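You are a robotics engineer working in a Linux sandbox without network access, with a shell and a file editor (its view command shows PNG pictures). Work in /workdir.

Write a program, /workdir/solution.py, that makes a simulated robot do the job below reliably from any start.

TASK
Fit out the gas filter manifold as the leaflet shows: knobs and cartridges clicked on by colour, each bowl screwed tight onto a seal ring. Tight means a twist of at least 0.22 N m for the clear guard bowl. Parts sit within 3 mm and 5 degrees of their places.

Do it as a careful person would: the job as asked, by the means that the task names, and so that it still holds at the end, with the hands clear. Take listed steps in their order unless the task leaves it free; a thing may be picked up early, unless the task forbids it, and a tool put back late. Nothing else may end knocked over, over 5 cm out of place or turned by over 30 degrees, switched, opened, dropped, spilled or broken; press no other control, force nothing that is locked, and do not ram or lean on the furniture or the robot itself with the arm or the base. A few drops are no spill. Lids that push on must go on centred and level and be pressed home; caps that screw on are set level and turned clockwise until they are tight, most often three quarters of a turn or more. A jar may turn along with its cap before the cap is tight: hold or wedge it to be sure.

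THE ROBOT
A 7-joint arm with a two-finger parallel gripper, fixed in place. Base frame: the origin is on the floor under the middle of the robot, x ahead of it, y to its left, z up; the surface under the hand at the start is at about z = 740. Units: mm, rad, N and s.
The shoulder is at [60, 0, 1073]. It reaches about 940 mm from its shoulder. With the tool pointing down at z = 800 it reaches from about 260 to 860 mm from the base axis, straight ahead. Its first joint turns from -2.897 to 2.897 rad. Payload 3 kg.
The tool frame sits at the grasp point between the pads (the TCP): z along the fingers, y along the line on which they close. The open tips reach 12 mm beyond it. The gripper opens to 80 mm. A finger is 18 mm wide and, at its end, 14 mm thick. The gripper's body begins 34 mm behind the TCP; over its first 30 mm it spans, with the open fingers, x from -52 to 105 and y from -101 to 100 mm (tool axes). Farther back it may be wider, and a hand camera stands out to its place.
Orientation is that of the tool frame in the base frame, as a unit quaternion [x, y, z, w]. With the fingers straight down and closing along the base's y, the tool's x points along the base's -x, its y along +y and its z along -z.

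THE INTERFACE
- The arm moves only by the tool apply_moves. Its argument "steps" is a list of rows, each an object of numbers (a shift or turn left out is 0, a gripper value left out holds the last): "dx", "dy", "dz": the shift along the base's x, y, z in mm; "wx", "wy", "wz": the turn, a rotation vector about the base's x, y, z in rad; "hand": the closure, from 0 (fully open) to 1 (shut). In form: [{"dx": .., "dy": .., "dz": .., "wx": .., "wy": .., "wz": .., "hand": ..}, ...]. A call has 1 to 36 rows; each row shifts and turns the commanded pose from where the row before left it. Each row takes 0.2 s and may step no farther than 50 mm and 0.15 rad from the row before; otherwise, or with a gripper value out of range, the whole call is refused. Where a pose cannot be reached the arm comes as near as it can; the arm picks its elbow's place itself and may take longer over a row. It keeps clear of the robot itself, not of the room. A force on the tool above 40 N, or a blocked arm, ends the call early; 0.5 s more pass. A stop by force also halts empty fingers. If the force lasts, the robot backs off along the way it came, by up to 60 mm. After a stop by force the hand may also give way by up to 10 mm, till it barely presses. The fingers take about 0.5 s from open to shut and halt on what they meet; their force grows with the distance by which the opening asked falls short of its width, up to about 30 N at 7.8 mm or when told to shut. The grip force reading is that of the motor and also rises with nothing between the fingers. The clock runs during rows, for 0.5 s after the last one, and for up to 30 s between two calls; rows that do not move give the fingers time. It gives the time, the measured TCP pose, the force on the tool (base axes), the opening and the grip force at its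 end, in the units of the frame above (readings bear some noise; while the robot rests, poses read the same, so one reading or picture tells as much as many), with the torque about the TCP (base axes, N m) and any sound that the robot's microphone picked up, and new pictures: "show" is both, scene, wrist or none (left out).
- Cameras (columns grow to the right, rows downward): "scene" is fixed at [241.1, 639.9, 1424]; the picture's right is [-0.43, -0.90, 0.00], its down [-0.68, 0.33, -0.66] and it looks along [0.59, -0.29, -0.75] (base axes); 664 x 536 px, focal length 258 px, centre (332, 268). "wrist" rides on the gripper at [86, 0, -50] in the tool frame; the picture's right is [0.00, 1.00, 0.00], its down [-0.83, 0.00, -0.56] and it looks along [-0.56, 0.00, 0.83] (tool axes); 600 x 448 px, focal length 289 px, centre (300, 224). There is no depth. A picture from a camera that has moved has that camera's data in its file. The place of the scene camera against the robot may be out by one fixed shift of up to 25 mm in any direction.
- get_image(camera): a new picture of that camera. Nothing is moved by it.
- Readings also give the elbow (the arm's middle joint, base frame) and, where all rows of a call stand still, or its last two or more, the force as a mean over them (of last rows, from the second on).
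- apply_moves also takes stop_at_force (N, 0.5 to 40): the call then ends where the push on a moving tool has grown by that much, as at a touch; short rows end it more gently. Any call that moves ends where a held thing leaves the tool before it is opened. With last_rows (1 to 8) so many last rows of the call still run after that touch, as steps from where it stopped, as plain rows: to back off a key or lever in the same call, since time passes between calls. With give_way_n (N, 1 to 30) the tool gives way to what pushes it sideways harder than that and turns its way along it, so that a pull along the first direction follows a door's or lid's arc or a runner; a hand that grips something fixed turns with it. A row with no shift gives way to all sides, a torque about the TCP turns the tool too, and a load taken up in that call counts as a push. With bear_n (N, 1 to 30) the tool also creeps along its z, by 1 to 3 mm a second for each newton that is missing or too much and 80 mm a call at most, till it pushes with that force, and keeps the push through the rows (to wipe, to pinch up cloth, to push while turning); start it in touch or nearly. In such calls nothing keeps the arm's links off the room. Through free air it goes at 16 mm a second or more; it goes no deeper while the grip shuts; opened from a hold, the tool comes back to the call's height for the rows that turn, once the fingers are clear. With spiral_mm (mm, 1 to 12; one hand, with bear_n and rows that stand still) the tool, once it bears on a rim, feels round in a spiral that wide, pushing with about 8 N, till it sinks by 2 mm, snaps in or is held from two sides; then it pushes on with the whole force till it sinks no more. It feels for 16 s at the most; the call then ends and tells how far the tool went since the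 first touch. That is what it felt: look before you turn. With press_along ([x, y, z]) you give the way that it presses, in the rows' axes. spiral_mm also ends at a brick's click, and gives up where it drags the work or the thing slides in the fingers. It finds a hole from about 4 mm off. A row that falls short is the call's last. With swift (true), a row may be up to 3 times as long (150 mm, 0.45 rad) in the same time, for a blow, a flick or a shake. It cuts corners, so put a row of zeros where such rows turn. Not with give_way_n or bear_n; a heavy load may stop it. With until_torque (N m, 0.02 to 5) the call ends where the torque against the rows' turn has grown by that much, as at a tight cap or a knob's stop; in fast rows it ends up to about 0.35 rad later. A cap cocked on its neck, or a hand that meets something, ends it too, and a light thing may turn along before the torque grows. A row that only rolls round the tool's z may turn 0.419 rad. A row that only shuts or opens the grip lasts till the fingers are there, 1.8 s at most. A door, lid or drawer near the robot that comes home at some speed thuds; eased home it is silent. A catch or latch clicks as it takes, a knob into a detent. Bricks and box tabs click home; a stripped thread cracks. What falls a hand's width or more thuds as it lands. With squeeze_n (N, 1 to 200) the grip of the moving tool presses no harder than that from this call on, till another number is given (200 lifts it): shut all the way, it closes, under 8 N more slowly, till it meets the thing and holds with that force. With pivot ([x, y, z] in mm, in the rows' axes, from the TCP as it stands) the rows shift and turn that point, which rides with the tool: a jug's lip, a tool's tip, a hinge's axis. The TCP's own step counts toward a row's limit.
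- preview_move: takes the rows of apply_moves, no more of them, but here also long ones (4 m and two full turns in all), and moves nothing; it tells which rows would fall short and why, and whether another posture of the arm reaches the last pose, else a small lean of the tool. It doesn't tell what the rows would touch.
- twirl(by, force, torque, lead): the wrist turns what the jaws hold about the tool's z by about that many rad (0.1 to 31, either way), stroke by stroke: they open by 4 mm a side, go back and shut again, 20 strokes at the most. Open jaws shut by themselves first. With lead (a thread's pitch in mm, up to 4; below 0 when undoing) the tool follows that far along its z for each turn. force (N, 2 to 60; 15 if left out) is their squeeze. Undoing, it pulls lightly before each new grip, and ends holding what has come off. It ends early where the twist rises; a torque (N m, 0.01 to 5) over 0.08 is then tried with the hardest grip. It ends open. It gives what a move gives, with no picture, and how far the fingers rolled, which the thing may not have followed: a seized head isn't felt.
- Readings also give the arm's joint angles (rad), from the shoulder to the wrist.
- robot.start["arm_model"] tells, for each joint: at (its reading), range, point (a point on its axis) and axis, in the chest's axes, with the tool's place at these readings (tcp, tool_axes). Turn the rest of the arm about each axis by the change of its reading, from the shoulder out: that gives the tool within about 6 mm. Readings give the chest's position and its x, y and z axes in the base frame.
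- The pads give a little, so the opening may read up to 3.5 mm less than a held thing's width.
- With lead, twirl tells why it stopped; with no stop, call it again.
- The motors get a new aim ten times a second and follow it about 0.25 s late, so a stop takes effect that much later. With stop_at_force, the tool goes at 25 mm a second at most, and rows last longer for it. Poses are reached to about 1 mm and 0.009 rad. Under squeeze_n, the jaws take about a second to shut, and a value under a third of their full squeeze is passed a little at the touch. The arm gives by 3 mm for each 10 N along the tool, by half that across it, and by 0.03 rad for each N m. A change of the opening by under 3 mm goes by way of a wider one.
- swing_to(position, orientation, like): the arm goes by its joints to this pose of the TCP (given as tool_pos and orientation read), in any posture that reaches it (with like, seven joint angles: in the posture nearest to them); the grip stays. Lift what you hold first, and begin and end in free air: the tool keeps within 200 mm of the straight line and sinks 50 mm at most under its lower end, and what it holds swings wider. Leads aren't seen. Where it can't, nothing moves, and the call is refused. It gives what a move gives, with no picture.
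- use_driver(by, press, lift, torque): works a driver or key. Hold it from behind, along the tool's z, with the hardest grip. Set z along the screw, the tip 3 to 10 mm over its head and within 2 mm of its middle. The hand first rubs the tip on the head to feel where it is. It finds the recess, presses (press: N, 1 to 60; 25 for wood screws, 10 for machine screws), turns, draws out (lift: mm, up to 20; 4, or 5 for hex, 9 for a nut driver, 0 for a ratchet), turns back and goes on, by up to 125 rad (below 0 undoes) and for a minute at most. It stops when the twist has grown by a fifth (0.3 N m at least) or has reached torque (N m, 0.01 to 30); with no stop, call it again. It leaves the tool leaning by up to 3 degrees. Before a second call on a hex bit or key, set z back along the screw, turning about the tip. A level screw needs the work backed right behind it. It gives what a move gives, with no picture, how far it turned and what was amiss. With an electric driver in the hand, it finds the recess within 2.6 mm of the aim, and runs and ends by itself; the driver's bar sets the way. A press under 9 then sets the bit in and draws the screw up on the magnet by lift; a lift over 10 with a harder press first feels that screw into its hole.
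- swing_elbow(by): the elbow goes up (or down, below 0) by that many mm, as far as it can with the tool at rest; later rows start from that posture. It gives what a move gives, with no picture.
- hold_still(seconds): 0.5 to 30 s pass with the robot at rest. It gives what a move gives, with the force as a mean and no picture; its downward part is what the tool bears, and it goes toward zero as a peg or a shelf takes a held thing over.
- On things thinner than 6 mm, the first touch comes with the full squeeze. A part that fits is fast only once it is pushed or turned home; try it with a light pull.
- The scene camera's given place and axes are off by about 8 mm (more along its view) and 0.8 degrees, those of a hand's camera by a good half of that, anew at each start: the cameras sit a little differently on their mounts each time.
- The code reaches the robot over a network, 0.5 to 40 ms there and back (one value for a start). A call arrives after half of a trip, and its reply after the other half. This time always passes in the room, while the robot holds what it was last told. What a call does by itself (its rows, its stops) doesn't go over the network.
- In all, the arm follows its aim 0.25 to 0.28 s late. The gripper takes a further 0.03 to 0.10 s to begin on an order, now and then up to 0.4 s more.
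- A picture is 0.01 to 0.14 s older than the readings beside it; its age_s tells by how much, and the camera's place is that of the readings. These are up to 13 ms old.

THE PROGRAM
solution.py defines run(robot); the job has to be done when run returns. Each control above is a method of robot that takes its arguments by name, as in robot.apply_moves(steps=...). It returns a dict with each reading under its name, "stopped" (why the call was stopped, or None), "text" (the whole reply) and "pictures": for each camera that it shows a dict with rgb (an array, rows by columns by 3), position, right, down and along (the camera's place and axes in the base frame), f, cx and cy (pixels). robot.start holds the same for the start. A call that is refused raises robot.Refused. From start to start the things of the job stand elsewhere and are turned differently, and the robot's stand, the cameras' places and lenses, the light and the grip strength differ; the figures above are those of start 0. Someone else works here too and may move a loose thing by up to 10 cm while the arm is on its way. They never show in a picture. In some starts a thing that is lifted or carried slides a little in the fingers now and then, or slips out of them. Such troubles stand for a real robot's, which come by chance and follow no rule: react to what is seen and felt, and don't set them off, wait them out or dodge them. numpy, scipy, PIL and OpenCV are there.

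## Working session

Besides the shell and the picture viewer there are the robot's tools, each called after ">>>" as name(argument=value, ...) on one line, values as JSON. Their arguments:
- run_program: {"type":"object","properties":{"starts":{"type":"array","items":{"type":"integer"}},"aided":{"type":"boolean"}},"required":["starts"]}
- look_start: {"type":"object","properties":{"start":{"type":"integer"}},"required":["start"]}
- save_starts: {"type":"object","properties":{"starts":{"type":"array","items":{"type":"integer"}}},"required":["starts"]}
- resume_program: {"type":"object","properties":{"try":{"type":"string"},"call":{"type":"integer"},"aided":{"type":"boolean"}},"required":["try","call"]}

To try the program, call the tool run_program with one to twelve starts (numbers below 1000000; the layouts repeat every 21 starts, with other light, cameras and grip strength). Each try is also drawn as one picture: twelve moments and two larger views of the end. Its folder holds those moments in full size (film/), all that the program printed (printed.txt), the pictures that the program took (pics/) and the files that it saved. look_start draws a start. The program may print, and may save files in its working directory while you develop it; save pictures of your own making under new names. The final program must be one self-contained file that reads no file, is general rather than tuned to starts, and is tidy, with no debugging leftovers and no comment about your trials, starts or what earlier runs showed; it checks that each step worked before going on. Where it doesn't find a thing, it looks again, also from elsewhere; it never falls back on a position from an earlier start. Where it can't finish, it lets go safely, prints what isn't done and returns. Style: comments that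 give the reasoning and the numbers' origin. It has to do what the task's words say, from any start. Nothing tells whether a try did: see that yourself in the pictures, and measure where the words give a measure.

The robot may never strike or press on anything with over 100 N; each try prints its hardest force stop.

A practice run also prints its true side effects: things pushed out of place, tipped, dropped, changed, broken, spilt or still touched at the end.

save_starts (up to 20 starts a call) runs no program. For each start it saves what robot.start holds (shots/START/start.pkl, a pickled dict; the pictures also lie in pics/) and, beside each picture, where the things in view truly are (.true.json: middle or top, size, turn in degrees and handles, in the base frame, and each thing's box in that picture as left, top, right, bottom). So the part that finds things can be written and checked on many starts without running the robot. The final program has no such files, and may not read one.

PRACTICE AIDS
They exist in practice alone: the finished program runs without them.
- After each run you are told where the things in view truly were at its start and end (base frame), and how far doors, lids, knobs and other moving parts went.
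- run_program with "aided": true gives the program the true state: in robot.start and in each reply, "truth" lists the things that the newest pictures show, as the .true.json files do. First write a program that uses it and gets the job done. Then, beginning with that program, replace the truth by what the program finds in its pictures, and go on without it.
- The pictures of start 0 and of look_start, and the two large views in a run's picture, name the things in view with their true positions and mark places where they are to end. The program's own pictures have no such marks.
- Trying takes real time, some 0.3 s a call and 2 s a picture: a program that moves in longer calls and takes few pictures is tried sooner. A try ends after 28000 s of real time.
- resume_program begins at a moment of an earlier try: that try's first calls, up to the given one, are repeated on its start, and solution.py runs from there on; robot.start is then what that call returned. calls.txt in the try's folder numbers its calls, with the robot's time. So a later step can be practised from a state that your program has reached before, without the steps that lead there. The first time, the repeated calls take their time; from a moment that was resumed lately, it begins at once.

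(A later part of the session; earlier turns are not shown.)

```bash
cd /workdir && ls && wc -l src/* && cat build.sh sub.py && cat src/1_base.py src/2_arm.py
```

```text
__pycache__
_all.py
_replay.py
base0.py
base1.py
both.sh
build.sh
cal.pkl
cal0.py
cal1.pkl
col.py
data.py
dev_spy.py
dev_survey.py
lay.py
lib.py
m2.py
mk_samples.py
mk_scenes.py
mont.py
ov0.py
ov1.py
ov2.py
ov3.py
pics
replay.py
runs
sheet.py
shots
show_truth.py
solution.py
src
start0
sub.py
t1.py
t_cal.py
t_dim.py
t_ground.py
t_held.py
t_like.py
t_map.py
t_moved.py
t_parts.py
t_plan.py
t_ring.py
t_row.py
t_seat.py
t_show.py
t_slide.py
t_v.py
v
x_ring.py
   64 src/1_base.py
  187 src/2_arm.py
  141 src/3_view.py
  209 src/4_shapes.py
  148 src/5_find.py
  140 src/6_scene.py
  189 src/7_hand.py
  433 src/8_job.py
 1511 total
#!/bin/bash
cd /workdir; cat src/[0-9]*.py "$@" > solution.py; python3 -m py_compile solution.py
def sub(f,a,b):
    s=open(f).read(); assert s.count(a)==1,(f,s.count(a),a); open(f,'w').write(s.replace(a,b))
def between(f,a,b,new):
    s=open(f).read(); i=s.index(a); j=s.index(b,i) if b else len(s); open(f,'w').write(s[:i]+new+s[j:])
import cv2
import numpy as np
from scipy import ndimage
from scipy.linalg import block_diag
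from scipy.spatial.transform import Rotation

UP = np.array([0.0, 0.0, 1.0])
DOWN = np.diag([-1.0, 1.0, -1.0])  # fingers down, hand camera on the robot's side
TABLE = 740.0                      # the table top, as the task gives it


class Trouble(Exception):
    """A step did not work; the caller looks again or gives the step up."""


def norm(v):
    return np.linalg.norm(v, axis=-1)


def unit(v):
    v = np.asarray(v, float)
    return v / np.maximum(norm(v), 1e-9)[..., None]


def turn(rotvec):
    return Rotation.from_rotvec(rotvec).as_matrix()


def rotvec(matrix):
    return Rotation.from_matrix(matrix).as_rotvec()


def yawed(angle):
    return turn(np.multiply.outer(angle, UP))


def angle_between(a, b):
    return np.arctan2(norm(np.cross(a, b)), np.sum(a * b, -1))


def swing(a, b):
    """Rotation vector of the shortest turn from direction a to direction b."""
    return unit(np.cross(a, b)) * angle_between(a, b)[..., None]


def frame_along(axes):
    """Frames with these z axes and a level y axis."""
    y = yawed(np.arctan2(axes[..., 1], axes[..., 0]))[..., 1]
    return np.stack([np.cross(y, axes), y, axes], -1)


def ramp(x, low, high):
    return np.clip((x - low) / (high - low), 0, 1)


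def grid(*axes):
    return np.stack(np.meshgrid(*axes, indexing="ij"), -1).reshape(-1, len(axes))


def span(low, high, step):
    """Even steps from low to high, both included, none longer than step."""
    return np.linspace(low, high, int(np.ceil((high - low) / step)) + 1)


# ---------------------------------------------------------------------------
# The arm
# ---------------------------------------------------------------------------

class Kinematics:
    """The arm's own model, for judging many tool poses without moving."""

    def __init__(self, start):
        model = start["arm_model"]
        origin, axes = np.array(start["chest position"]), np.array(start["chest axes"])
        self.zero = np.array(model["at"])
        self.low, self.high = np.array(model["range"]).T
        self.points = origin + np.array(model["point"]) @ axes
        self.axes = unit(np.array(model["axis"]) @ axes)
        self.tcp = origin + np.array(model["tcp"]) @ axes
        self.tool = (np.array(model["tool_axes"]) @ axes).T
        self.shoulder = self.points[0]

    def forward(self, q):
        """Joint points, joint axes, TCP and tool axes for rows of joint angles."""
        R, t = np.tile(np.eye(3), (len(q), 1, 1)), np.zeros((len(q), 3))
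        points, axes = [], []
        for point, axis, angle in zip(self.points, self.axes, (q - self.zero).T):
            points.append(R @ point + t)
            axes.append(R @ axis)
            R = R @ turn(np.outer(angle, axis))
            t = points[-1] - R @ point
        return np.stack(points, 1), np.stack(axes, 1), R @ self.tcp + t, R @ self.tool

    def polar(self, p, R):
        """A pose as (bearing, radius, height, lean x, lean y, roll) about the shoulder.

        Paths that are straight in these keep the arm's shape and never wind the last
        joint past its ends; the roll is unwrapped about the middle of that joint's range.
        """
        offset = p - self.shoulder
        bearing = np.arctan2(offset[..., 1], offset[..., 0])
        local = yawed(-bearing) @ R
        lean = swing(-UP, local[..., 2])
        level = turn(-lean) @ local
        middle = -(self.low[6] + self.high[6]) / 2
        roll = np.arctan2(-level[..., 0, 1], level[..., 1, 1])
        roll = (roll - middle + np.pi) % (2 * np.pi) - np.pi + middle
        return np.stack([bearing, norm(offset[..., :2]), p[..., 2], lean[..., 0], lean[..., 1], roll], -1)

    def pose(self, polar):
        bearing, radius, height, lean_x, lean_y, roll = np.moveaxis(polar, -1, 0)
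        p = np.stack([self.shoulder[0] + radius * np.cos(bearing),
                      self.shoulder[1] + radius * np.sin(bearing), height], -1)
        lean = turn(np.stack([lean_x, lean_y, 0 * roll], -1))
        return p, yawed(bearing) @ lean @ yawed(roll) @ DOWN

    def solve(self, p, R):
        """Elbow-up joint angles for rows of poses, and the strain of each (inf: out of reach)."""
        polar = self.polar(p, R)
        q = np.tile([0, 0.4, 0, 2.0, 0, 0.8, 0], (len(p), 1))
        q[:, 0], q[:, 6] = polar[:, 0], -polar[:, 5]
        for _ in range(30):
            points, axes, tcp, tool = self.forward(q)
            # 300 mm weigh as much as one radian, about the length of a link.
            miss = np.c_[(p - tcp) / 300, rotvec(R @ tool.transpose(0, 2, 1))]
            J = np.concatenate([np.cross(axes, tcp[:, None] - points) / 300, axes], 2)
            inverse = J @ np.linalg.inv(J.transpose(0, 2, 1) @ J + 1e-3 * np.eye(6))
            relax = -q * [0, 0, 0.3, 0, 0.1, 0, 0]  # spare freedom keeps the arm in one plane
            rest = miss - np.einsum("nji,nj->ni", J, relax)
            step = relax + np.einsum("nji,ni->nj", inverse, rest)
            q = q + step / np.maximum(1, np.abs(step).max(1) / 0.35)[:, None]
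            q[:, 3] = np.maximum(q[:, 3], 0.6)  # the elbow is straight at 0.47
            q = np.clip(q, self.low + 0.12, self.high - 0.12)
        room = np.minimum(q - self.low, self.high - q).min(1)
        # With joint 6 near zero the hand lines up with the forearm, and joint 5 may flip.
        strain = (ramp(q[:, 5], 0.4, -0.1) + ramp(q[:, 3], 1.0, 0.6)
                  + ramp(np.abs(q[:, 4]), 0.9, 1.7) + ramp(room, 0.45, 0.12))
        reached = (norm(miss) < 0.006) & (q[:, 5] > -0.15) & (np.abs(q[:, 4]) < 1.8)
        return q, np.where(reached, strain, np.inf)


class Arm:
    """Sends moves, and keeps track of the commanded and the measured pose."""

    def __init__(self, robot):
        self.robot = robot
        self.model = Kinematics(robot.start)
        self.note(robot.start)
        self.take_aim()

    def note(self, reply):
        self.reply = reply
        self.p = np.array(reply["tool_pos"], float)
        self.R = Rotation.from_quat(reply["orientation"]).as_matrix()
        self.width = reply["gripper_width"]
        self.force = np.array(reply.get("mean force", reply["contact_force"]), float)
        self.heard = str(reply.get("heard", ""))
        return reply

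    def take_aim(self):
        """After a stop the robot commands the pose that it measures."""
        self.aim_p, self.aim_R = self.p.copy(), self.R.copy()

    def rows(self, poses):
        p, R, rows = self.aim_p, self.aim_R, []
        for next_p, next_R in poses:
            values = np.r_[next_p - p, rotvec(next_R @ R.T)]
            rows.append(dict(zip(("dx", "dy", "dz", "wx", "wy", "wz"), map(float, values))))
            p, R = next_p, next_R
        return rows

    def follow(self, poses, **options):
        """Runs through the poses, a row each. Returns why it stopped early, or None."""
        heard = ""
        for first in range(0, len(poses), 36):
            piece = poses[first:first + 36]
            self.note(self.robot.apply_moves(steps=self.rows(piece), **options))
            self.heard = heard = heard + self.heard
            if self.reply["stopped"]:
                self.take_aim()
                return self.reply["stopped"]
            self.aim_p, self.aim_R = piece[-1]
        return None

    def line(self, p, R=None, step=30.0, rest=0, **options):
        """Straight to a pose in rows of at most step mm, then so many rows at rest."""
        R = self.aim_R if R is None else R
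        shift, twist = p - self.aim_p, rotvec(R @ self.aim_R.T)
        count = int(max(1, np.ceil(norm(shift) / step), np.ceil(norm(twist) / min(0.12, step / 100))))
        poses = [(self.aim_p + shift * s, turn(twist * s) @ self.aim_R) for s in np.arange(1, count + 1) / count]
        return self.follow(poses + poses[-1:] * rest, **options)

    def shift(self, by, **options):
        return self.line(self.aim_p + by, **options)

    def align(self, R):
        if norm(rotvec(R @ self.aim_R.T)) > 0.01:
            self.line(self.aim_p, R)

    def settle(self, target, within, point=np.zeros(3)):
        """Joint friction leaves the tool up to 3 mm off: aims beside a target till a point of the tool is on it.

        The 0.01 rad that it leaves in the axes stay; turning by so little only shakes the joints.
        """
        for _ in range(6):
            miss = target - self.p - self.R @ point
            if norm(miss * [1, 1, 0.4]) < within or self.shift(0.8 * miss, step=3, rest=1, stop_at_force=8):
                return

    def jaws(self, opening):
        self.note(self.robot.apply_moves(steps=[{"hand": float(np.clip(1 - opening / 80, 0, 1))}]))
        if self.reply["stopped"]:
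            self.take_aim()

    def twirl(self, by, **options):
        """Turns what the jaws hold along a thread. Returns how far, and why it stopped."""
        self.note(self.robot.twirl(by=float(by), **options))
        self.take_aim()
        return abs(self.reply.get("fingers rolled", 0)), self.reply["stopped"] or ""

    def sweep(self, path):
        """Straight up to a path in polar form and along it. Returns False, unmoved, if it is out of reach."""
        p, R = self.model.pose(path)
        cost = np.maximum(norm(np.diff(p, axis=0)) / 40, norm(rotvec(R[1:] @ R[:-1].transpose(0, 2, 1))) / 0.13)
        done = np.r_[0, np.cumsum(cost + 1e-6)]
        rows = np.stack([np.interp(span(0, done[-1], 1), done, column) for column in path.T], 1)
        poses = list(zip(*self.model.pose(rows)))
        stride = int(np.ceil(len(poses) / 35))
        if "would fall short" in self.robot.preview_move(steps=self.rows(poses[:-1:stride] + poses[-1:])):
            return False
        stopped = (norm(poses[0][0] - self.aim_p) > 2 and self.line(*poses[0])) or self.follow(poses[1:])
        if stopped:
            raise Trouble(f"the arm was stopped on its way ({stopped})")
        # The robot's own choice of elbow drifts sideways over many moves, till poses fall out of reach.
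        if abs(self.reply["joint angles"][2] - self.model.solve(self.p[None], self.R[None])[0][0, 2]) > 0.4:
            self.shift(40 * UP)
            self.swing_to(self.aim_p, self.aim_R)
            self.line(*poses[-1])
        return True

    def swing_to(self, p, R):
        """By the joints into the elbow-up posture; only for free air."""
        q, _ = self.model.solve(p[None], R[None])
        try:
            self.note(self.robot.swing_to(position=p.tolist(), like=q[0].tolist(),
                                          orientation=Rotation.from_matrix(R).as_quat().tolist()))
        except self.robot.Refused as refusal:
            raise Trouble(f"the arm cannot get there ({refusal})")
        self.take_aim()
```

```bash
cd /workdir && cat src/3_view.py src/4_shapes.py
```

```text
# ---------------------------------------------------------------------------
# Pictures of the hand camera
# ---------------------------------------------------------------------------

SHADES = ("green", "orange", "blue", "brass", "white", "black", "grey")
FULL = 40  # grey levels of a shade map that make one clear edge


def finger_boxes(opening):
    """Low and high corners of the fingers in the tool frame; they thicken toward the palm."""
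    inner = opening / 2
    boxes = [((-9.5, inner, -4), (9.5, inner + 14.5, 12.3)),
             ((-10.5, inner, -16), (10.5, inner + 22, -4)),
             ((-11, inner, -34), (11, inner + 28, -16))]
    return boxes + [((low[0], -high[1], low[2]), (high[0], -low[1], high[2])) for low, high in boxes]


def shade_maps(rgb):
    """How much each pixel looks like each of SHADES, and how much like the bare table."""
    level = np.log(cv2.GaussianBlur(rgb, (0, 0), 0.6) + 8)
    red, blue, light = level[..., 0] - level[..., 1], level[..., 2] - level[..., 1], level.mean(2)
    # The blue table is the reference for colour cast and exposure. Against white
    # it reads 0.18 less red and 0.125 more blue than green, in log units.
    table = (red > -0.4) & (red < -0.05) & (blue - red > 0.12) & (np.abs(blue - 0.13) < 0.15) & (light > 4.3)
    if table.mean() > 0.03:
        red, blue = red - np.median(red[table]) - 0.18, blue - np.median(blue[table]) + 0.125
        light = light - np.median(light[table])
    else:
        light = light - np.median(light)
    green = ramp(-np.maximum(red, blue), 0.08, 0.35)
    orange = ramp(red, 0.25, 0.55)  # brass reads 0.22, the orange parts 0.6
    navy = ramp(blue, 0.25, 0.5)
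    brass = ramp(-blue, 0.25, 0.7) * (1 - orange) * (1 - green)
    plain = 1 - ramp(np.maximum(np.abs(red), np.abs(blue)), 0.28, 0.45)
    grey = plain * ramp(blue - red, 0.24, 0.12)
    # Relative to the table, the boards read -0.25 in light and black plastic -0.6 or less.
    white = plain * (np.clip(light + 0.8, 0, 1.3) / 0.3 + 0.7 * grey)
    black = plain * (np.clip(0.2 - light, 0, 1.4) / 0.35 + 0.7 * grey)
    maps = np.stack([1.5 * green, 1.5 * orange, 1.5 * navy, 1.5 * brass, white, black, 1.2 * grey])
    bare = plain * ramp(blue - red, 0.15, 0.23) * (light > -0.8)
    return (maps * FULL).astype(np.uint8), (bare * 255).astype(np.uint8)


class View:
    """One picture, with the camera's pose corrected by its mounting error."""

    def __init__(self, picture, arm, mount):
        self.rgb = np.array(picture["rgb"], np.uint8)
        self.maps, self.bare = shade_maps(self.rgb.astype(np.float32))
        self.f = picture["f"]
        self.centre = np.array([picture["cx"], picture["cy"]]) - 0.5  # pixel centres are whole numbers
        self.given_eye = np.array(picture["position"], float)
        self.given_axes = Rotation.from_matrix(np.array([picture[k] for k in ("right", "down", "along")]).T).as_matrix()
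        self.in_front = [arm.p + grid(*zip(*box)) @ arm.R.T for box in finger_boxes(arm.width)]
        self.remount(mount)

    def remount(self, mount):
        """Places the camera, and masks what is in front. mount: its shift and rotation vector, in its own axes."""
        self.eye = self.given_eye + self.given_axes @ mount[:3]
        self.axes = self.given_axes @ turn(mount[3:])
        hidden = np.ones(self.bare.shape, np.uint8)
        hidden[1:-1, 1:-1] = 0
        for corners in self.in_front:
            cv2.fillConvexPoly(hidden, cv2.convexHull(np.int32(np.round(self.project(corners)))), 1)
        self.open = cv2.dilate(hidden, np.ones((5, 5), np.uint8)) == 0

    def project(self, points):
        local = (points - self.eye) @ self.axes
        return self.f * local[..., :2] / np.maximum(local[..., 2:], 1e-3) + self.centre

    def pixels(self, points):
        """Row and column of each point; those outside land on the masked border."""
        rows, columns = self.open.shape
        column, row = np.moveaxis(np.clip(self.project(points) + 0.5, 0, [columns - 1, rows - 1]).astype(int), -1, 0)
        return row, column

    def sees(self, points):
        return self.open[self.pixels(points)]

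    def on_plane(self, image, plan, height):
        """The image laid onto a level plane, in the cells of a Plan."""
        camera = np.array([[self.f, 0, self.centre[0]], [0, self.f, self.centre[1]], [0, 0, 1]])
        corner = np.r_[plan.corner, height] - self.eye
        warp = camera @ self.axes.T @ np.c_[[0, plan.cell, 0], [plan.cell, 0, 0], corner]
        laid = cv2.warpPerspective(image, warp, (plan.size, plan.size), flags=cv2.INTER_LINEAR | cv2.WARP_INVERSE_MAP)
        cells = np.arange(plan.size)
        laid[np.add.outer(cells * warp[2, 1], cells * warp[2, 0]) + warp[2, 2] < 1] = 0  # behind the camera
        return laid

    def contrast(self, points, normals, shades, reach):
        """How clearly each outline point parts its shade from the surroundings, and which are in sight."""
        inner, outer = self.pixels(points - 2 * normals), self.pixels(points + reach * normals)  # some rims are 4 mm thin
        step = self.maps[(shades, *inner)].astype(np.float32) - self.maps[(shades, *outer)] * normals.any(-1)
        return np.clip(step / FULL, -0.3, 1), self.open[inner] & self.open[outer]

    def edges(self, points, normals, shades, reach):
        """Offset in mm of the likeliest edge along each normal, its weight, and the pixels per mm."""
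        steps = np.arange(-reach - 2, reach + 2.01, 0.5)
        middle = self.project(points)
        stride = self.project(points + normals) - middle
        scale = np.maximum(norm(stride), 1e-6)
        line = (middle[:, None] + (stride / scale[:, None])[:, None] * steps[:, None]).astype(np.float32)

        def read(image):
            return cv2.remap(image, line, None, cv2.INTER_LINEAR).astype(np.float32)

        def slope(values):
            return ndimage.gaussian_filter1d(values, 1.4, axis=1, order=1, mode="nearest") * 2

        change = norm(slope(read(self.rgb)))
        shade = np.choose(shades[:, None], [read(layer) for layer in self.maps])
        fitting = ramp(-slope(shade), 0, 0.25 * FULL) + 0.05
        peak = (change >= np.roll(change, 1, 1)) & (change >= np.roll(change, -1, 1)) & (np.abs(steps) <= reach)
        merit = peak * np.sqrt(change) * fitting * np.exp(-(steps / reach) ** 2)
        best, each = merit.argmax(1).clip(1, len(steps) - 2), np.arange(len(points))
        before, at, after = (change[each, best + k] for k in (-1, 0, 1))
        offset = steps[best] + 0.25 * np.clip((after - before) / np.maximum(2 * at - before - after, 1e-6), -2, 2)
        in_sight = read(self.open.view(np.uint8))[each, best] > 0
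        weight = in_sight * peak[each, best] * ramp(at, 2, 12) * np.minimum(fitting[each, best] * 2, 1)
        return offset / scale, weight, scale


class Plan:
    """A square grid over the table; rows run along x and columns along y."""

    def __init__(self, centre, reach, cell):
        self.cell, self.size = cell, int(2 * reach / cell)
        self.corner = centre[:2] - reach

    def cells(self, points):
        index = np.clip((points[..., :2] - self.corner) / self.cell + 0.5, 0, self.size - 1).astype(int)
        return index[..., 0], index[..., 1]

    def points(self, cells):
        return self.corner + cells * self.cell

    def disc(self, radius):
        side = 2 * int(round(radius / self.cell)) + 1
        return cv2.getStructuringElement(cv2.MORPH_ELLIPSE, (side, side))


# ---------------------------------------------------------------------------
# The things, as measured in close pictures and with the fingers
# ---------------------------------------------------------------------------

STATIONS = {"green": -88.0, "orange": 0.0, "blue": 88.0}  # along the manifold's y
STEM_ROW, PORT_ROW = -36.0, 25.0                          # along its x, away from the robot
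DECK = 26.0                                               # the height of its body

# For each kind of part, in the leaflet's order: its row, the height of its underside when it is
# home, and how far above that it first has to pass over its stem, boss or nipple.
SEATS = {"knob": (STEM_ROW, DECK + 6, 10), "ring": (PORT_ROW, DECK, 12),
         "cartridge": (PORT_ROW, DECK + 12, 10), "bowl": (PORT_ROW, DECK + 4, 8)}


class Shape:
    """The edges by which a thing shows in a picture, and the solids that it fills.

    Its frame stands in the middle of its underside. Each edge point lies on a level circle,
    at an angle that may depend on where the eye is: so one list gives the outline of a
    drum from any side. A straight edge is a row of circles without radius.
    """

    def __init__(self, kind, colour=None):
        self.kind, self.colour = kind, colour
        self.marks, self.drums, self.slabs = [], [], []

    def mark(self, shade, centre, radius, angle, spread=0, follows=0, upright=0, axial=0, face=0, sign=1, erect=0):
        """Edge points at angle + spread * (angle to the silhouette) + follows * (angle to the eye).

        upright: the edge runs along the axis. axial: it bounds the shade at its top (1) or bottom (-1).
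        face: it shows only from above (1) or below (-1). erect: only while the thing stands (1) or lies (-1).
        sign: the shade is inside the circle (1), outside it (-1), or on it with no edge there (0).
        """
        columns = (*centre, radius, angle, spread, follows, upright, axial, face, sign, erect, SHADES.index(shade))
        self.marks = np.array([*self.marks, *np.stack(np.broadcast_arrays(*np.atleast_1d(*columns)), 1)])

    def circle(self, shade, height, radius, count, at=(0, 0), **options):
        self.mark(shade, (*at, height), radius, np.arange(count) * 2 * np.pi / count, **options)

    def band(self, shade, low, high, radius, count, free=(), at=(0, 0), **options):
        """The outline of a drum; free lists its ends (-1, 1) that no other drum covers."""
        along = (np.arange(count) + 0.5) / count * 2 - 1
        for end, height in ((-1, low), (1, high)):
            centre = (*at, height)
            self.mark(shade, centre, radius, 0, along, follows=1, axial=end, face=-end * (end in free), **options)
            if end in free:
                self.mark(shade, centre, radius, np.pi * (1 + along), -along, follows=1, face=end, **options)
        for height in span(low, high, max(6, (high - low) / 8))[1:-1]:
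            self.mark(shade, (*at, height), radius, 0, [-1, 1], follows=1, upright=1, **options)

    def rectangle(self, shade, height, half_x, half_y):
        for side in (0, 1):
            sign, along = 1 - 2 * side, np.linspace(-0.92, 0.92, 12)
            self.mark(shade, (sign * half_x, along * half_y, height), 0, side * np.pi)
            self.mark(shade, (along[::2] * half_x, sign * half_y, height), 0, sign * np.pi / 2)
        self.slabs.append((0, half_x, half_y, height))

    def outline(self, p, R, eye):
        """For rows of poses: edge points, their outward normals square to the sight, and which show."""
        centres = self.marks[:, :3]
        radius, angle, spread, follows, upright, axial, face, sign, _, _ = self.marks[:, 3:].T
        to_eye = np.einsum("kj,kji->ki", eye - p, R)[:, None] - centres
        distance = np.maximum(norm(to_eye[..., :2]), 1e-6)
        angle = (angle + spread * np.arccos(np.minimum(radius / distance, 1))
                 + follows * np.arctan2(to_eye[..., 1], to_eye[..., 0]))
        cos, sin, zero = np.cos(angle), np.sin(angle), np.zeros_like(angle)
        radial = np.stack([cos, sin, zero], -1)
        tangent = np.where(upright[:, None] > 0, UP, np.stack([-sin, cos, zero], -1))
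        normals = unit(np.cross(tangent, to_eye - radius[:, None] * radial))
        outward = np.where(axial != 0, axial * normals[..., 2], sign * np.sum(normals * radial, -1))
        shown = (face * to_eye[..., 2] >= 0) & ((distance > 1.3 * radius) | (upright + np.abs(axial) == 0))
        back = R.transpose(0, 2, 1)
        points = p[:, None] + (centres + radius[:, None] * radial) @ back
        return points, np.sign(outward)[..., None] * normals @ back, shown & self.suits(R)

    def suits(self, R):
        """Which marks belong to each row's posture."""
        return np.outer(np.abs(R[:, 2, 2]) - 0.75, self.marks[:, -2]) >= 0

    def usual(self, R):
        """The marks that show from above: the measure against which a pose's edges are counted."""
        return self.suits(R) & (self.marks[:, -4] >= 0)

    @property
    def shades(self):
        return self.marks[:, -1].astype(int)

    def round(self, length, radius):
        """Declares the shape a part: one drum round its axis."""
        self.length, self.radius = length, radius
        self.drums.append((0, 0, 0, length, radius))
        return self


def knob(colour):
    shape = Shape("knob", colour)
    shape.band(colour, 0, 16.5, 12, 9, free=(-1, 1))
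    shape.circle("white", 17, 6, 12, face=1)
    return shape.round(17, 12.5)


def cartridge(colour):
    shape = Shape("cartridge", colour)
    shape.band(colour, 0, 16, 13, 7, free=(-1,))
    shape.band(colour, 78, 95, 13, 7, free=(1,))
    shape.band("white", 56, 73, 12.4, 5)
    for height in (8, 87):
        shape.circle(colour, height, 4, 4, sign=0)
    return shape.round(95, 13)


def ring():
    shape = Shape("ring")
    shape.band("black", 0, 4, 21.5, 12, free=(-1, 1))
    shape.circle("black", 4, 17, 20, face=1, sign=-1)
    shape.circle("black", 0, 17, 20, face=-1, sign=-1)
    return shape.round(4, 21.5)


def bowl():
    """The collar is a mirror: it shines only where it faces up."""
    shape = Shape("bowl")
    shape.band("black", 101, 119, 21, 12, free=(-1, 1))
    shape.band("grey", 0, 14, 22.5, 6, free=(-1, 1), erect=1)
    for height, face in ((14, 1), (0, -1)):
        shape.circle("white", height, 22, 10, face=face, erect=1)
        shape.circle("white", height, 17.3, 10, face=face, sign=-1, erect=1)
    for height, end in ((14, 1), (0, -1)):
        shape.mark("white", (0, 0, height), 22.5, 0, span(-0.6, 0.6, 0.12), follows=1, axial=end, erect=-1)
    for height in span(25, 90, 16):
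        shape.mark("grey", (0, 0, height), 20, 0, [-1, 1], follows=1, upright=1, erect=-1)
    return shape.round(119, 22.5)


def manifold():
    shape = Shape("manifold")
    shape.rectangle("white", DECK, 57.5, 135)
    shape.slabs.append((PORT_ROW, 9, 165, 22))  # the gas fittings at its ends
    for colour, y in STATIONS.items():
        shape.circle(colour, DECK + 0.3, 17.8, 24, at=(STEM_ROW, y))
        shape.band("brass", DECK, DECK + 12, 16.4, 6, free=(-1, 1), at=(PORT_ROW, y))
        shape.drums += [(STEM_ROW, y, DECK, DECK + 6, 8), (STEM_ROW, y, DECK, DECK + 16, 3),
                        (PORT_ROW, y, DECK, DECK + 12, 16.4), (PORT_ROW, y, DECK, DECK + 22, 4)]
    return shape


def board(row, radius, height):
    """A board with three studs in a row: cartridge pegs or ring pedestals."""
    shape = Shape("board")
    shape.rectangle("grey", 10, 85, 110)
    shape.drums += [(row, y, 10, height, radius) for y in (-74, 0, 74)]
    return shape


class Thing:
    """A shape at the pose where it is believed to be."""

    def __init__(self, shape, p, R):
        self.shape, self.p, self.R = shape, p, R
        self.standing = False  # squarely on a level support
        self.seat = None       # once fitted: its place in the manifold's frame
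        self.views = []        # close pictures that bear its pose out
        self.misses = 0        # tries in a row at its seat that failed

    def __str__(self):
        return " ".join(filter(None, (self.shape.colour, self.shape.kind)))

    @property
    def axis(self):
        return self.R[:, 2]

    @property
    def middle(self):
        return self.at(0, 0, self.shape.length / 2)

    def at(self, x, y, z):
        return self.p + self.R @ [x, y, z]

    def skin(self, step):
        return self.p + drum_skin(0, self.shape.length, self.shape.radius, step) @ self.R.T

    def covers(self, points, margin):
        """Which points lie in a part, or within the margin of it."""
        local = (points - self.p) @ self.R
        return ((norm(local[..., :2]) < self.shape.radius + margin)
                & (np.abs(local[..., 2] - self.shape.length / 2) < self.shape.length / 2 + margin))

    def hides(self, points, eye):
        """Which points lie behind a part, seen from the eye."""
        rays = unit(points - eye)
        nearest = rays @ (self.middle - eye)
        depths = nearest[:, None] + span(-1, 1, 0.1) * np.hypot(self.shape.length / 2, self.shape.radius)
        in_front = depths < norm(points - eye)[:, None]
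        return (self.covers(eye + rays[:, None] * depths[..., None], 1.5) & in_front).any(1)


def drum_skin(low, high, radius, step):
    """Points on the side and the ends of an upright drum."""
    angle, height = grid(span(0, 2 * np.pi, step / max(radius, 1)), span(low, high, step)).T
    ends = grid(span(-radius, radius, step), span(-radius, radius, step), [low, high])
    return np.r_[np.c_[radius * np.cos(angle), radius * np.sin(angle), height], ends[norm(ends[:, :2]) < radius]]


def lowest(shape, p, axis):
    """Height of a part's lowest point, for rows of poses."""
    rise = axis[..., 2]
    return p[..., 2] + np.minimum(rise, 0) * shape.length - shape.radius * np.sqrt(np.maximum(1 - rise ** 2, 0))
```

```bash
cd /workdir && cat src/5_find.py src/6_scene.py
```

```text
# ---------------------------------------------------------------------------
# Finding things in pictures: seeds, then a coarse search, then a fit to the edges
# ---------------------------------------------------------------------------

def likeness(shape, p, R, views, reach, others=()):
    """Mean edge contrast of rows of poses: near 1 for a plain sight of the thing, 0 for none."""
    total, seen, usual = np.zeros(len(p)), np.zeros(len(p)), shape.usual(R)
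    for view in views:
        points, normals, shown = shape.outline(p, R, view.eye)
        contrast, in_sight = view.contrast(points, normals, shape.shades, reach)
        for other in others:
            in_sight = in_sight & ~other.hides(points[0], view.eye)
        # A mark that the pose turns away counts 0.4: less than one found, more than one missed.
        total += np.sum(((contrast - 0.4) * shown + 0.4 * usual) * in_sight, 1)
        seen += np.sum(usual * in_sight, 1)
    return total / np.maximum(seen, 0.5 * len(views) * usual.sum(1))  # a glimpse of a corner proves little


def seeds(views, shade, plan, heights, size, floor):
    """Middles of blobs of about that size above the floor that show the shade from all sides; the best first."""
    # Black begins above the boards' grey; the colours are full at 1.5.
    low, high = (2.2, 3.2) if shade == "black" else (0.1, 1.0)
    total, count = np.zeros((2, len(heights), plan.size, plan.size), np.float32)
    for view in views:
        image = np.float32(np.dstack([ramp(view.maps[SHADES.index(shade)] / FULL, low, high) * view.open, view.open]))
        for layer, height in enumerate(heights):
            laid = view.on_plane(image, plan, height)
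            total[layer] += laid[..., 0]
            count[layer] += laid[..., 1]
    agreed = (total / np.maximum(count, min(3, len(views)))) ** 2 * (heights[:, None, None] > floor)
    blur = size / plan.cell / 4
    blobs = ndimage.gaussian_filter(agreed, blur, mode=("constant" if len(heights) > 1 else "nearest", "nearest", "nearest"))
    blobs -= ndimage.gaussian_filter(blobs, (0, 3 * blur, 3 * blur))
    cells = np.argwhere((blobs == ndimage.maximum_filter(blobs, 5)) & (blobs > 0.02))
    cells = cells[np.argsort(-blobs[tuple(cells.T)])]
    return np.c_[plan.points(cells[:, 1:]), heights[cells[:, 0]]]


def climb(score, p, R, pivot, spread, random):
    """Improves rows of poses by breeding the best. spread: mm and rad, each about the base's axes."""
    for size in (1, 0.8, 0.6, 0.45, 0.3, 0.2, 0):
        scores = score(p, R, max(2.0, 4.5 * size))
        best = np.argsort(-scores)[:10]
        if size == 0:
            return scores[best[0]], p[best[0]], R[best[0]]
        parents = np.repeat(best, 9)
        step = random.normal(size=(len(parents), 6)) * spread * size
        step[::9] = 0
        centres = p[parents] + R[parents] @ pivot + step[:, :3]
        R = turn(step[:, 3:]) @ R[parents]
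        p = centres - R @ pivot


def search_part(shape, seed, views, random):
    """The best pose of a part with its coloured or black piece near a seed, and its likeness."""
    views = sorted((view for view in views if view.sees(seed)), key=lambda view: norm(view.eye - seed))[:6]
    anchors = {"cartridge": (8, 40, 87), "bowl": (110,)}.get(shape.kind, (shape.length / 2,))
    tilt = min(7 / shape.length, 0.2)
    level = yawed(random.uniform(0, 2 * np.pi, 300))[:, 0]
    # Standing comes first and gets a bonus: a free pose fits stray edges a little better.
    postures = [(np.tile(UP, (120, 1)), 0, 0.09), (unit(level + random.normal(size=(300, 1)) * 0.1 * UP), tilt, 0),
                (unit(random.normal(size=(300, 3))), tilt, 0), (np.tile(-UP, (60, 1)), 0, 0)]

    def score(p, R, reach):
        return likeness(shape, p, R, views, reach) * (lowest(shape, p, R[:, :, 2]) > TABLE - 3)

    found = [(0, None)]
    for axes, tilt, bonus in postures:
        axes = axes if shape.kind != "ring" else axes[axes[:, 2] > 0.5]  # a ring has no top or bottom
        p = seed + random.normal(size=axes.shape) * shape.radius / 4 - random.choice(anchors, (len(axes), 1)) * axes
        sunk = TABLE - lowest(shape, p, axes)
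        p[:, 2] += np.maximum(sunk, 0)
        resting = (sunk < 15) & (sunk > -55)  # nothing to rest on is higher than the manifold's nipples
        if len(views) > 1 and resting.sum() > 5:
            R = frame_along(axes[resting])
            value, p, R = climb(score, p[resting], R, UP * shape.length / 2, [3, 3, 3, tilt, tilt, tilt], random)
            found.append((value + bonus, Thing(shape, p, R)))
            found[-1][1].standing = bonus > 0
    return max(found, key=lambda pair: pair[0])


def leeway(shift, twist, axes=np.eye(3)):
    """How far a pose may be out along and about three axes, as the columns of a 6 x 6 matrix."""
    return np.kron(np.eye(2), axes) * np.r_[np.broadcast_to(shift, 3), np.broadcast_to(twist, 3)]


def fit(thing, views, freedom, others=(), pivot=np.zeros(3), reaches=(6, 4, 3, 2, 2), mount=None):
    """Moves a thing within its leeway till its outline lies on the edges in the pictures.

    Given a mount, the camera's mounting error is solved for as well and written into it.
    Returns, for each view, the share of the outline that found an edge within a pixel.
    """
    start, R, shape = thing.at(*pivot), thing.R, thing.shape
    if mount is not None:
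        freedom = block_diag(freedom, leeway(8, 0.015))  # the task's figures for a camera's error
    x = np.zeros(freedom.shape[1])
    for reach in reaches:
        rows, misses, weights, shares = [], [], [], []
        for view in views:
            points, normals, shown = (a[0] for a in shape.outline(thing.p[None], thing.R[None], view.eye))
            shown &= view.sees(points) & normals.any(1)
            for other in others:
                shown &= ~other.hides(points, view.eye)
            offset, weight, scale = view.edges(points, normals, shape.shades, reach)
            row = np.c_[normals, np.cross(points - thing.at(*pivot), normals)]
            if mount is not None:
                row = np.c_[row, -normals @ view.axes, -np.cross(points - view.eye, normals) @ view.axes]
            rows.append(row @ freedom * scale[:, None])
            misses.append(offset * scale)
            weights.append(weight * shown)
            shares.append(np.sum((weights[-1] > 0.2) & (np.abs(misses[-1]) < 1)) / max(shown.sum(), 12))
        rows, misses, weights = map(np.concatenate, (rows, misses, weights))
        step, trust = np.zeros_like(x), weights
        for _ in range(4):  # edges count as good to half a pixel; stray ones fade out
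            weighted = rows.T * trust / 0.5 ** 2
            step = np.linalg.solve(weighted @ rows + np.eye(len(x)), weighted @ misses - x)
            trust = weights / (1 + ((misses - rows @ step) / (0.25 * reach)) ** 2)
        x = x + step
        change = freedom @ x
        thing.R = turn(change[3:6]) @ R
        thing.p = start + change[:3] - thing.R @ pivot
        if mount is not None:
            mount += (freedom @ step)[6:]
            for view in views:
                view.remount(mount)
    return np.array(shares)


def search_slide(part, view, pads):
    """How far a held part has slid down between the pads. One picture tells that to about 2 mm; less counts as 0."""
    shifts = np.outer(span(-4, 24, 0.5), unit(pads * pads[2] - UP))
    score = likeness(part.shape, part.p + shifts, np.tile(part.R, (len(shifts), 1, 1)), [view], 1.5) - 0.004 * norm(shifts)
    return shifts[score.argmax()] * (score.max() > max(0.35, score[norm(shifts) < 1.6].max() + 0.05))


def search_manifold(view, random):
    """The manifold in one picture, from any of its coloured discs, with its likeness."""
    shape, plan = manifold(), Plan(view.eye, 700, 4)
    yaws, found = yawed(np.arange(0, 2 * np.pi, 0.04)), [(0, None)]
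    for colour, y in STATIONS.items():
        for seed in seeds([view], colour, plan, np.array([TABLE + DECK]), 36, TABLE)[:4]:
            # The height stays free, since the camera's place is not yet known well.
            value, p, R = climb(lambda p, R, reach: likeness(shape, p, R, [view], reach),
                                seed - yaws @ [STEM_ROW, y, DECK], yaws, UP * DECK, [3, 3, 4, 0, 0, 0.02], random)
            found.append((value, Thing(shape, p, R)))
    return max(found, key=lambda pair: pair[0])


# ---------------------------------------------------------------------------
# What is where on the table
# ---------------------------------------------------------------------------

def distance_to(mask, plan):
    return cv2.distanceTransform(np.uint8(~mask), cv2.DIST_L2, 5) * plan.cell


class Scene:
    """The manifold, the boards and the parts, and a height map of all that the hand could hit."""

    def __init__(self, manifold_, random):
        self.manifold, self.random = manifold_, random
        self.plan = Plan(manifold_.p, 760, 2)
        self.boards, self.parts = [], []
        self.failures = []        # hand poses that did not work out
        self.heaps = TABLE + 130  # till the table is mapped, a bowl may stand anywhere

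    def others(self, part):
        return [other for other in self.parts if other is not part]

    def loose(self):
        return [part for part in self.parts if not part.seat]

    def free_seats(self, kind):
        """The places, by colour and in the manifold's frame, that still lack a part of this kind."""
        seats = {colour: (SEATS[kind][0], y, SEATS[kind][1]) for colour, y in STATIONS.items()}
        return {colour: seat for colour, seat in seats.items() if all(part.seat != seat for part in self.parts)}

    def move_fitted(self):
        """Fitted parts go along with the manifold."""
        for part in self.parts:
            if part.seat:
                part.p, part.R = self.manifold.at(*part.seat), self.manifold.R

    def in_the_way(self, part):
        """On the manifold, or lying so near its ports that the palm will not pass the fitted cartridges."""
        x, y, _ = ((part.p + np.outer([0, 0.5, 1], part.shape.length * part.axis) - self.manifold.p) @ self.manifold.R).T
        over = (np.abs(x) < 58 + part.shape.radius) & (np.abs(y) < 135 + part.shape.radius)
        return over.any() or (not part.standing and np.hypot(x[1] - PORT_ROW, max(abs(y[1]) - 88, 0)) < 150)

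    def likeness(self, thing, views):
        return likeness(thing.shape, thing.p[None], thing.R[None], views, 2.5, self.others(thing))[0]

    def map_table(self, views):
        """Finds the boards, the table's extent, and whatever else stands on it."""
        plan = self.plan
        bare = np.sort([view.on_plane(view.bare * view.open, plan, TABLE) for view in views], 0)
        bare = ndimage.binary_opening(bare[-1] / 2 + bare[-2] / 2 > 110, plan.disc(4))
        patches, _ = ndimage.label(bare)
        bare = patches == 1 + np.argmax(np.bincount(patches[bare] - 1))
        hull = cv2.convexHull(np.argwhere(bare)[:, ::-1].astype(np.int32))
        self.table = cv2.fillConvexPoly(np.zeros(bare.shape, np.uint8), hull, 1) > 0
        self.boards = self.find_boards(views, self.table & ~bare)
        known = self.ground() > TABLE
        # Anything wider than a part is a heap: the leaflet, a tub. A heap is taken as 85 mm
        # high at its edge (a tub's wall) and as steep as the leaflet, up to the leaflet's top.
        strange = self.table & ~bare & (distance_to(known, plan) > 6)
        heaps = distance_to(distance_to(~strange, plan) > 32, plan) < 34
        self.into_heap = distance_to(self.table & ~heaps, plan) * heaps
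        self.heaps = TABLE + heaps * np.minimum(85 + 2 * self.into_heap, 275)
        self.bare = bare

    def find_boards(self, views, covered):
        """The two wide, dark patches; the one beyond the manifold's blue end carries the rings."""
        plan = self.plan
        dark, count = sum(view.on_plane(np.float32(np.dstack([
            (view.maps[SHADES.index("black")] > FULL * 1.2) & view.open, view.open])), plan, TABLE + 10)
            for view in views).transpose(2, 0, 1)
        patch = cv2.blur(np.float32(covered & (dark > 0.5 * count)), (int(170 / plan.cell),) * 2)
        shape, boards = board(0, 0, 0), []
        while len(boards) < 2 and patch.max() > 0.4:
            cell = np.unravel_index(cv2.GaussianBlur(patch, (0, 0), 10).argmax(), patch.shape)
            patch[norm(np.indices(patch.shape).T - cell).T * plan.cell < 220] = 0
            seed = np.r_[plan.points(np.array(cell)), TABLE]
            near = sorted(views, key=lambda view: norm(view.eye - seed))[:5]
            R = np.tile(yawed(span(-1.5, 1.5, 0.06)) @ self.manifold.R, (12, 1, 1))
            p = seed + self.random.normal(size=(len(R), 3)) * [8, 8, 0]
            value, p, R = climb(lambda p, R, reach: likeness(shape, p, R, near, 2 * reach),
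                                p, R, np.zeros(3), [8, 8, 0, 0, 0, 0.05], self.random)
            with_rings = (p - self.manifold.p) @ self.manifold.R[:, 1] > 0
            boards.append(Thing(board(-38, 20, 18) if with_rings else board(42, 3, 19), p, R))
            fit(boards[-1], near, leeway([5, 5, 0], [0, 0, 0.03]))
        return boards

    def find_parts(self, shape, count, views):
        """Adds up to so many loose parts of a shape, the plainest first."""
        def taken(point):
            return any(part.covers(point, 5) for part in self.parts)

        plan = Plan(self.manifold.p, 700, 5)
        cells = self.plan.cells(plan.points(np.indices((plan.size,) * 2).transpose(1, 2, 0)))
        floor = np.where(self.table & (self.into_heap < 25), self.ground(), np.inf)[cells]
        size = {"ring": 44, "bowl": 30}.get(shape.kind, 20)
        heights = TABLE + np.arange(2, 140 if shape.length > 50 else 70, plan.cell)
        found = []
        for seed in seeds(views, shape.colour or "black", plan, heights, size, floor):
            plain = [part for value, part in found if value > 0.7]
            if len(plain) >= count or len(found) > count + 7:
                break
            if not taken(seed) and not any(part.covers(seed, 5) for part in plain):
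                found.append(search_part(shape, seed, views, self.random))
        for value, part in sorted(found, key=lambda pair: -pair[0]):
            if count and value > 0.55 and not taken(part.middle):
                self.refine(part, views)
                self.parts.append(part)
                count -= 1

    def refine(self, part, views):
        """Fits a loose part to the pictures that show it. One that stands takes the height of its support."""
        shape, others = part.shape, self.others(part)
        views = [view for view in views if view.sees(part.middle)]
        if not part.standing:
            fit(part, views, leeway(3, min(0.2, 6 / shape.length)), others, UP * shape.length / 2)
            return
        foot = part.p + (shape.radius - 3) * yawed(span(0, 6, 0.3))[:, 0]
        support = np.sort(self.ground()[self.plan.cells(foot)])[-6]  # the highest level under a quarter of its rim
        if abs(part.p[2] - support) > 4:  # it may hang on a stem, a nipple or a thread
            fit(part, views, leeway(3, 0), others)
        if abs(part.p[2] - support) <= 4:
            part.p[2] = support
        fit(part, views, leeway([3, 3, 0], 0), others)

    def ground(self):
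        return self.relief([self.manifold, *self.boards])

    def relief(self, things):
        """Height map of the things."""
        heights = np.full((self.plan.size,) * 2, TABLE, np.float32)
        for thing in things:
            for x, half_x, half_y, top in thing.shape.slabs:
                points = grid(x + span(-half_x, half_x, 1.3), span(-half_y, half_y, 1.3), [top])
                points = thing.p + points @ thing.R.T
                np.maximum.at(heights, self.plan.cells(points), points[:, 2])
            for x, y, low, high, radius in thing.shape.drums:
                points = thing.p + ([x, y, 0] + drum_skin(low, high, radius, 1.3)) @ thing.R.T
                np.maximum.at(heights, self.plan.cells(points), points[:, 2])
        return heights
```

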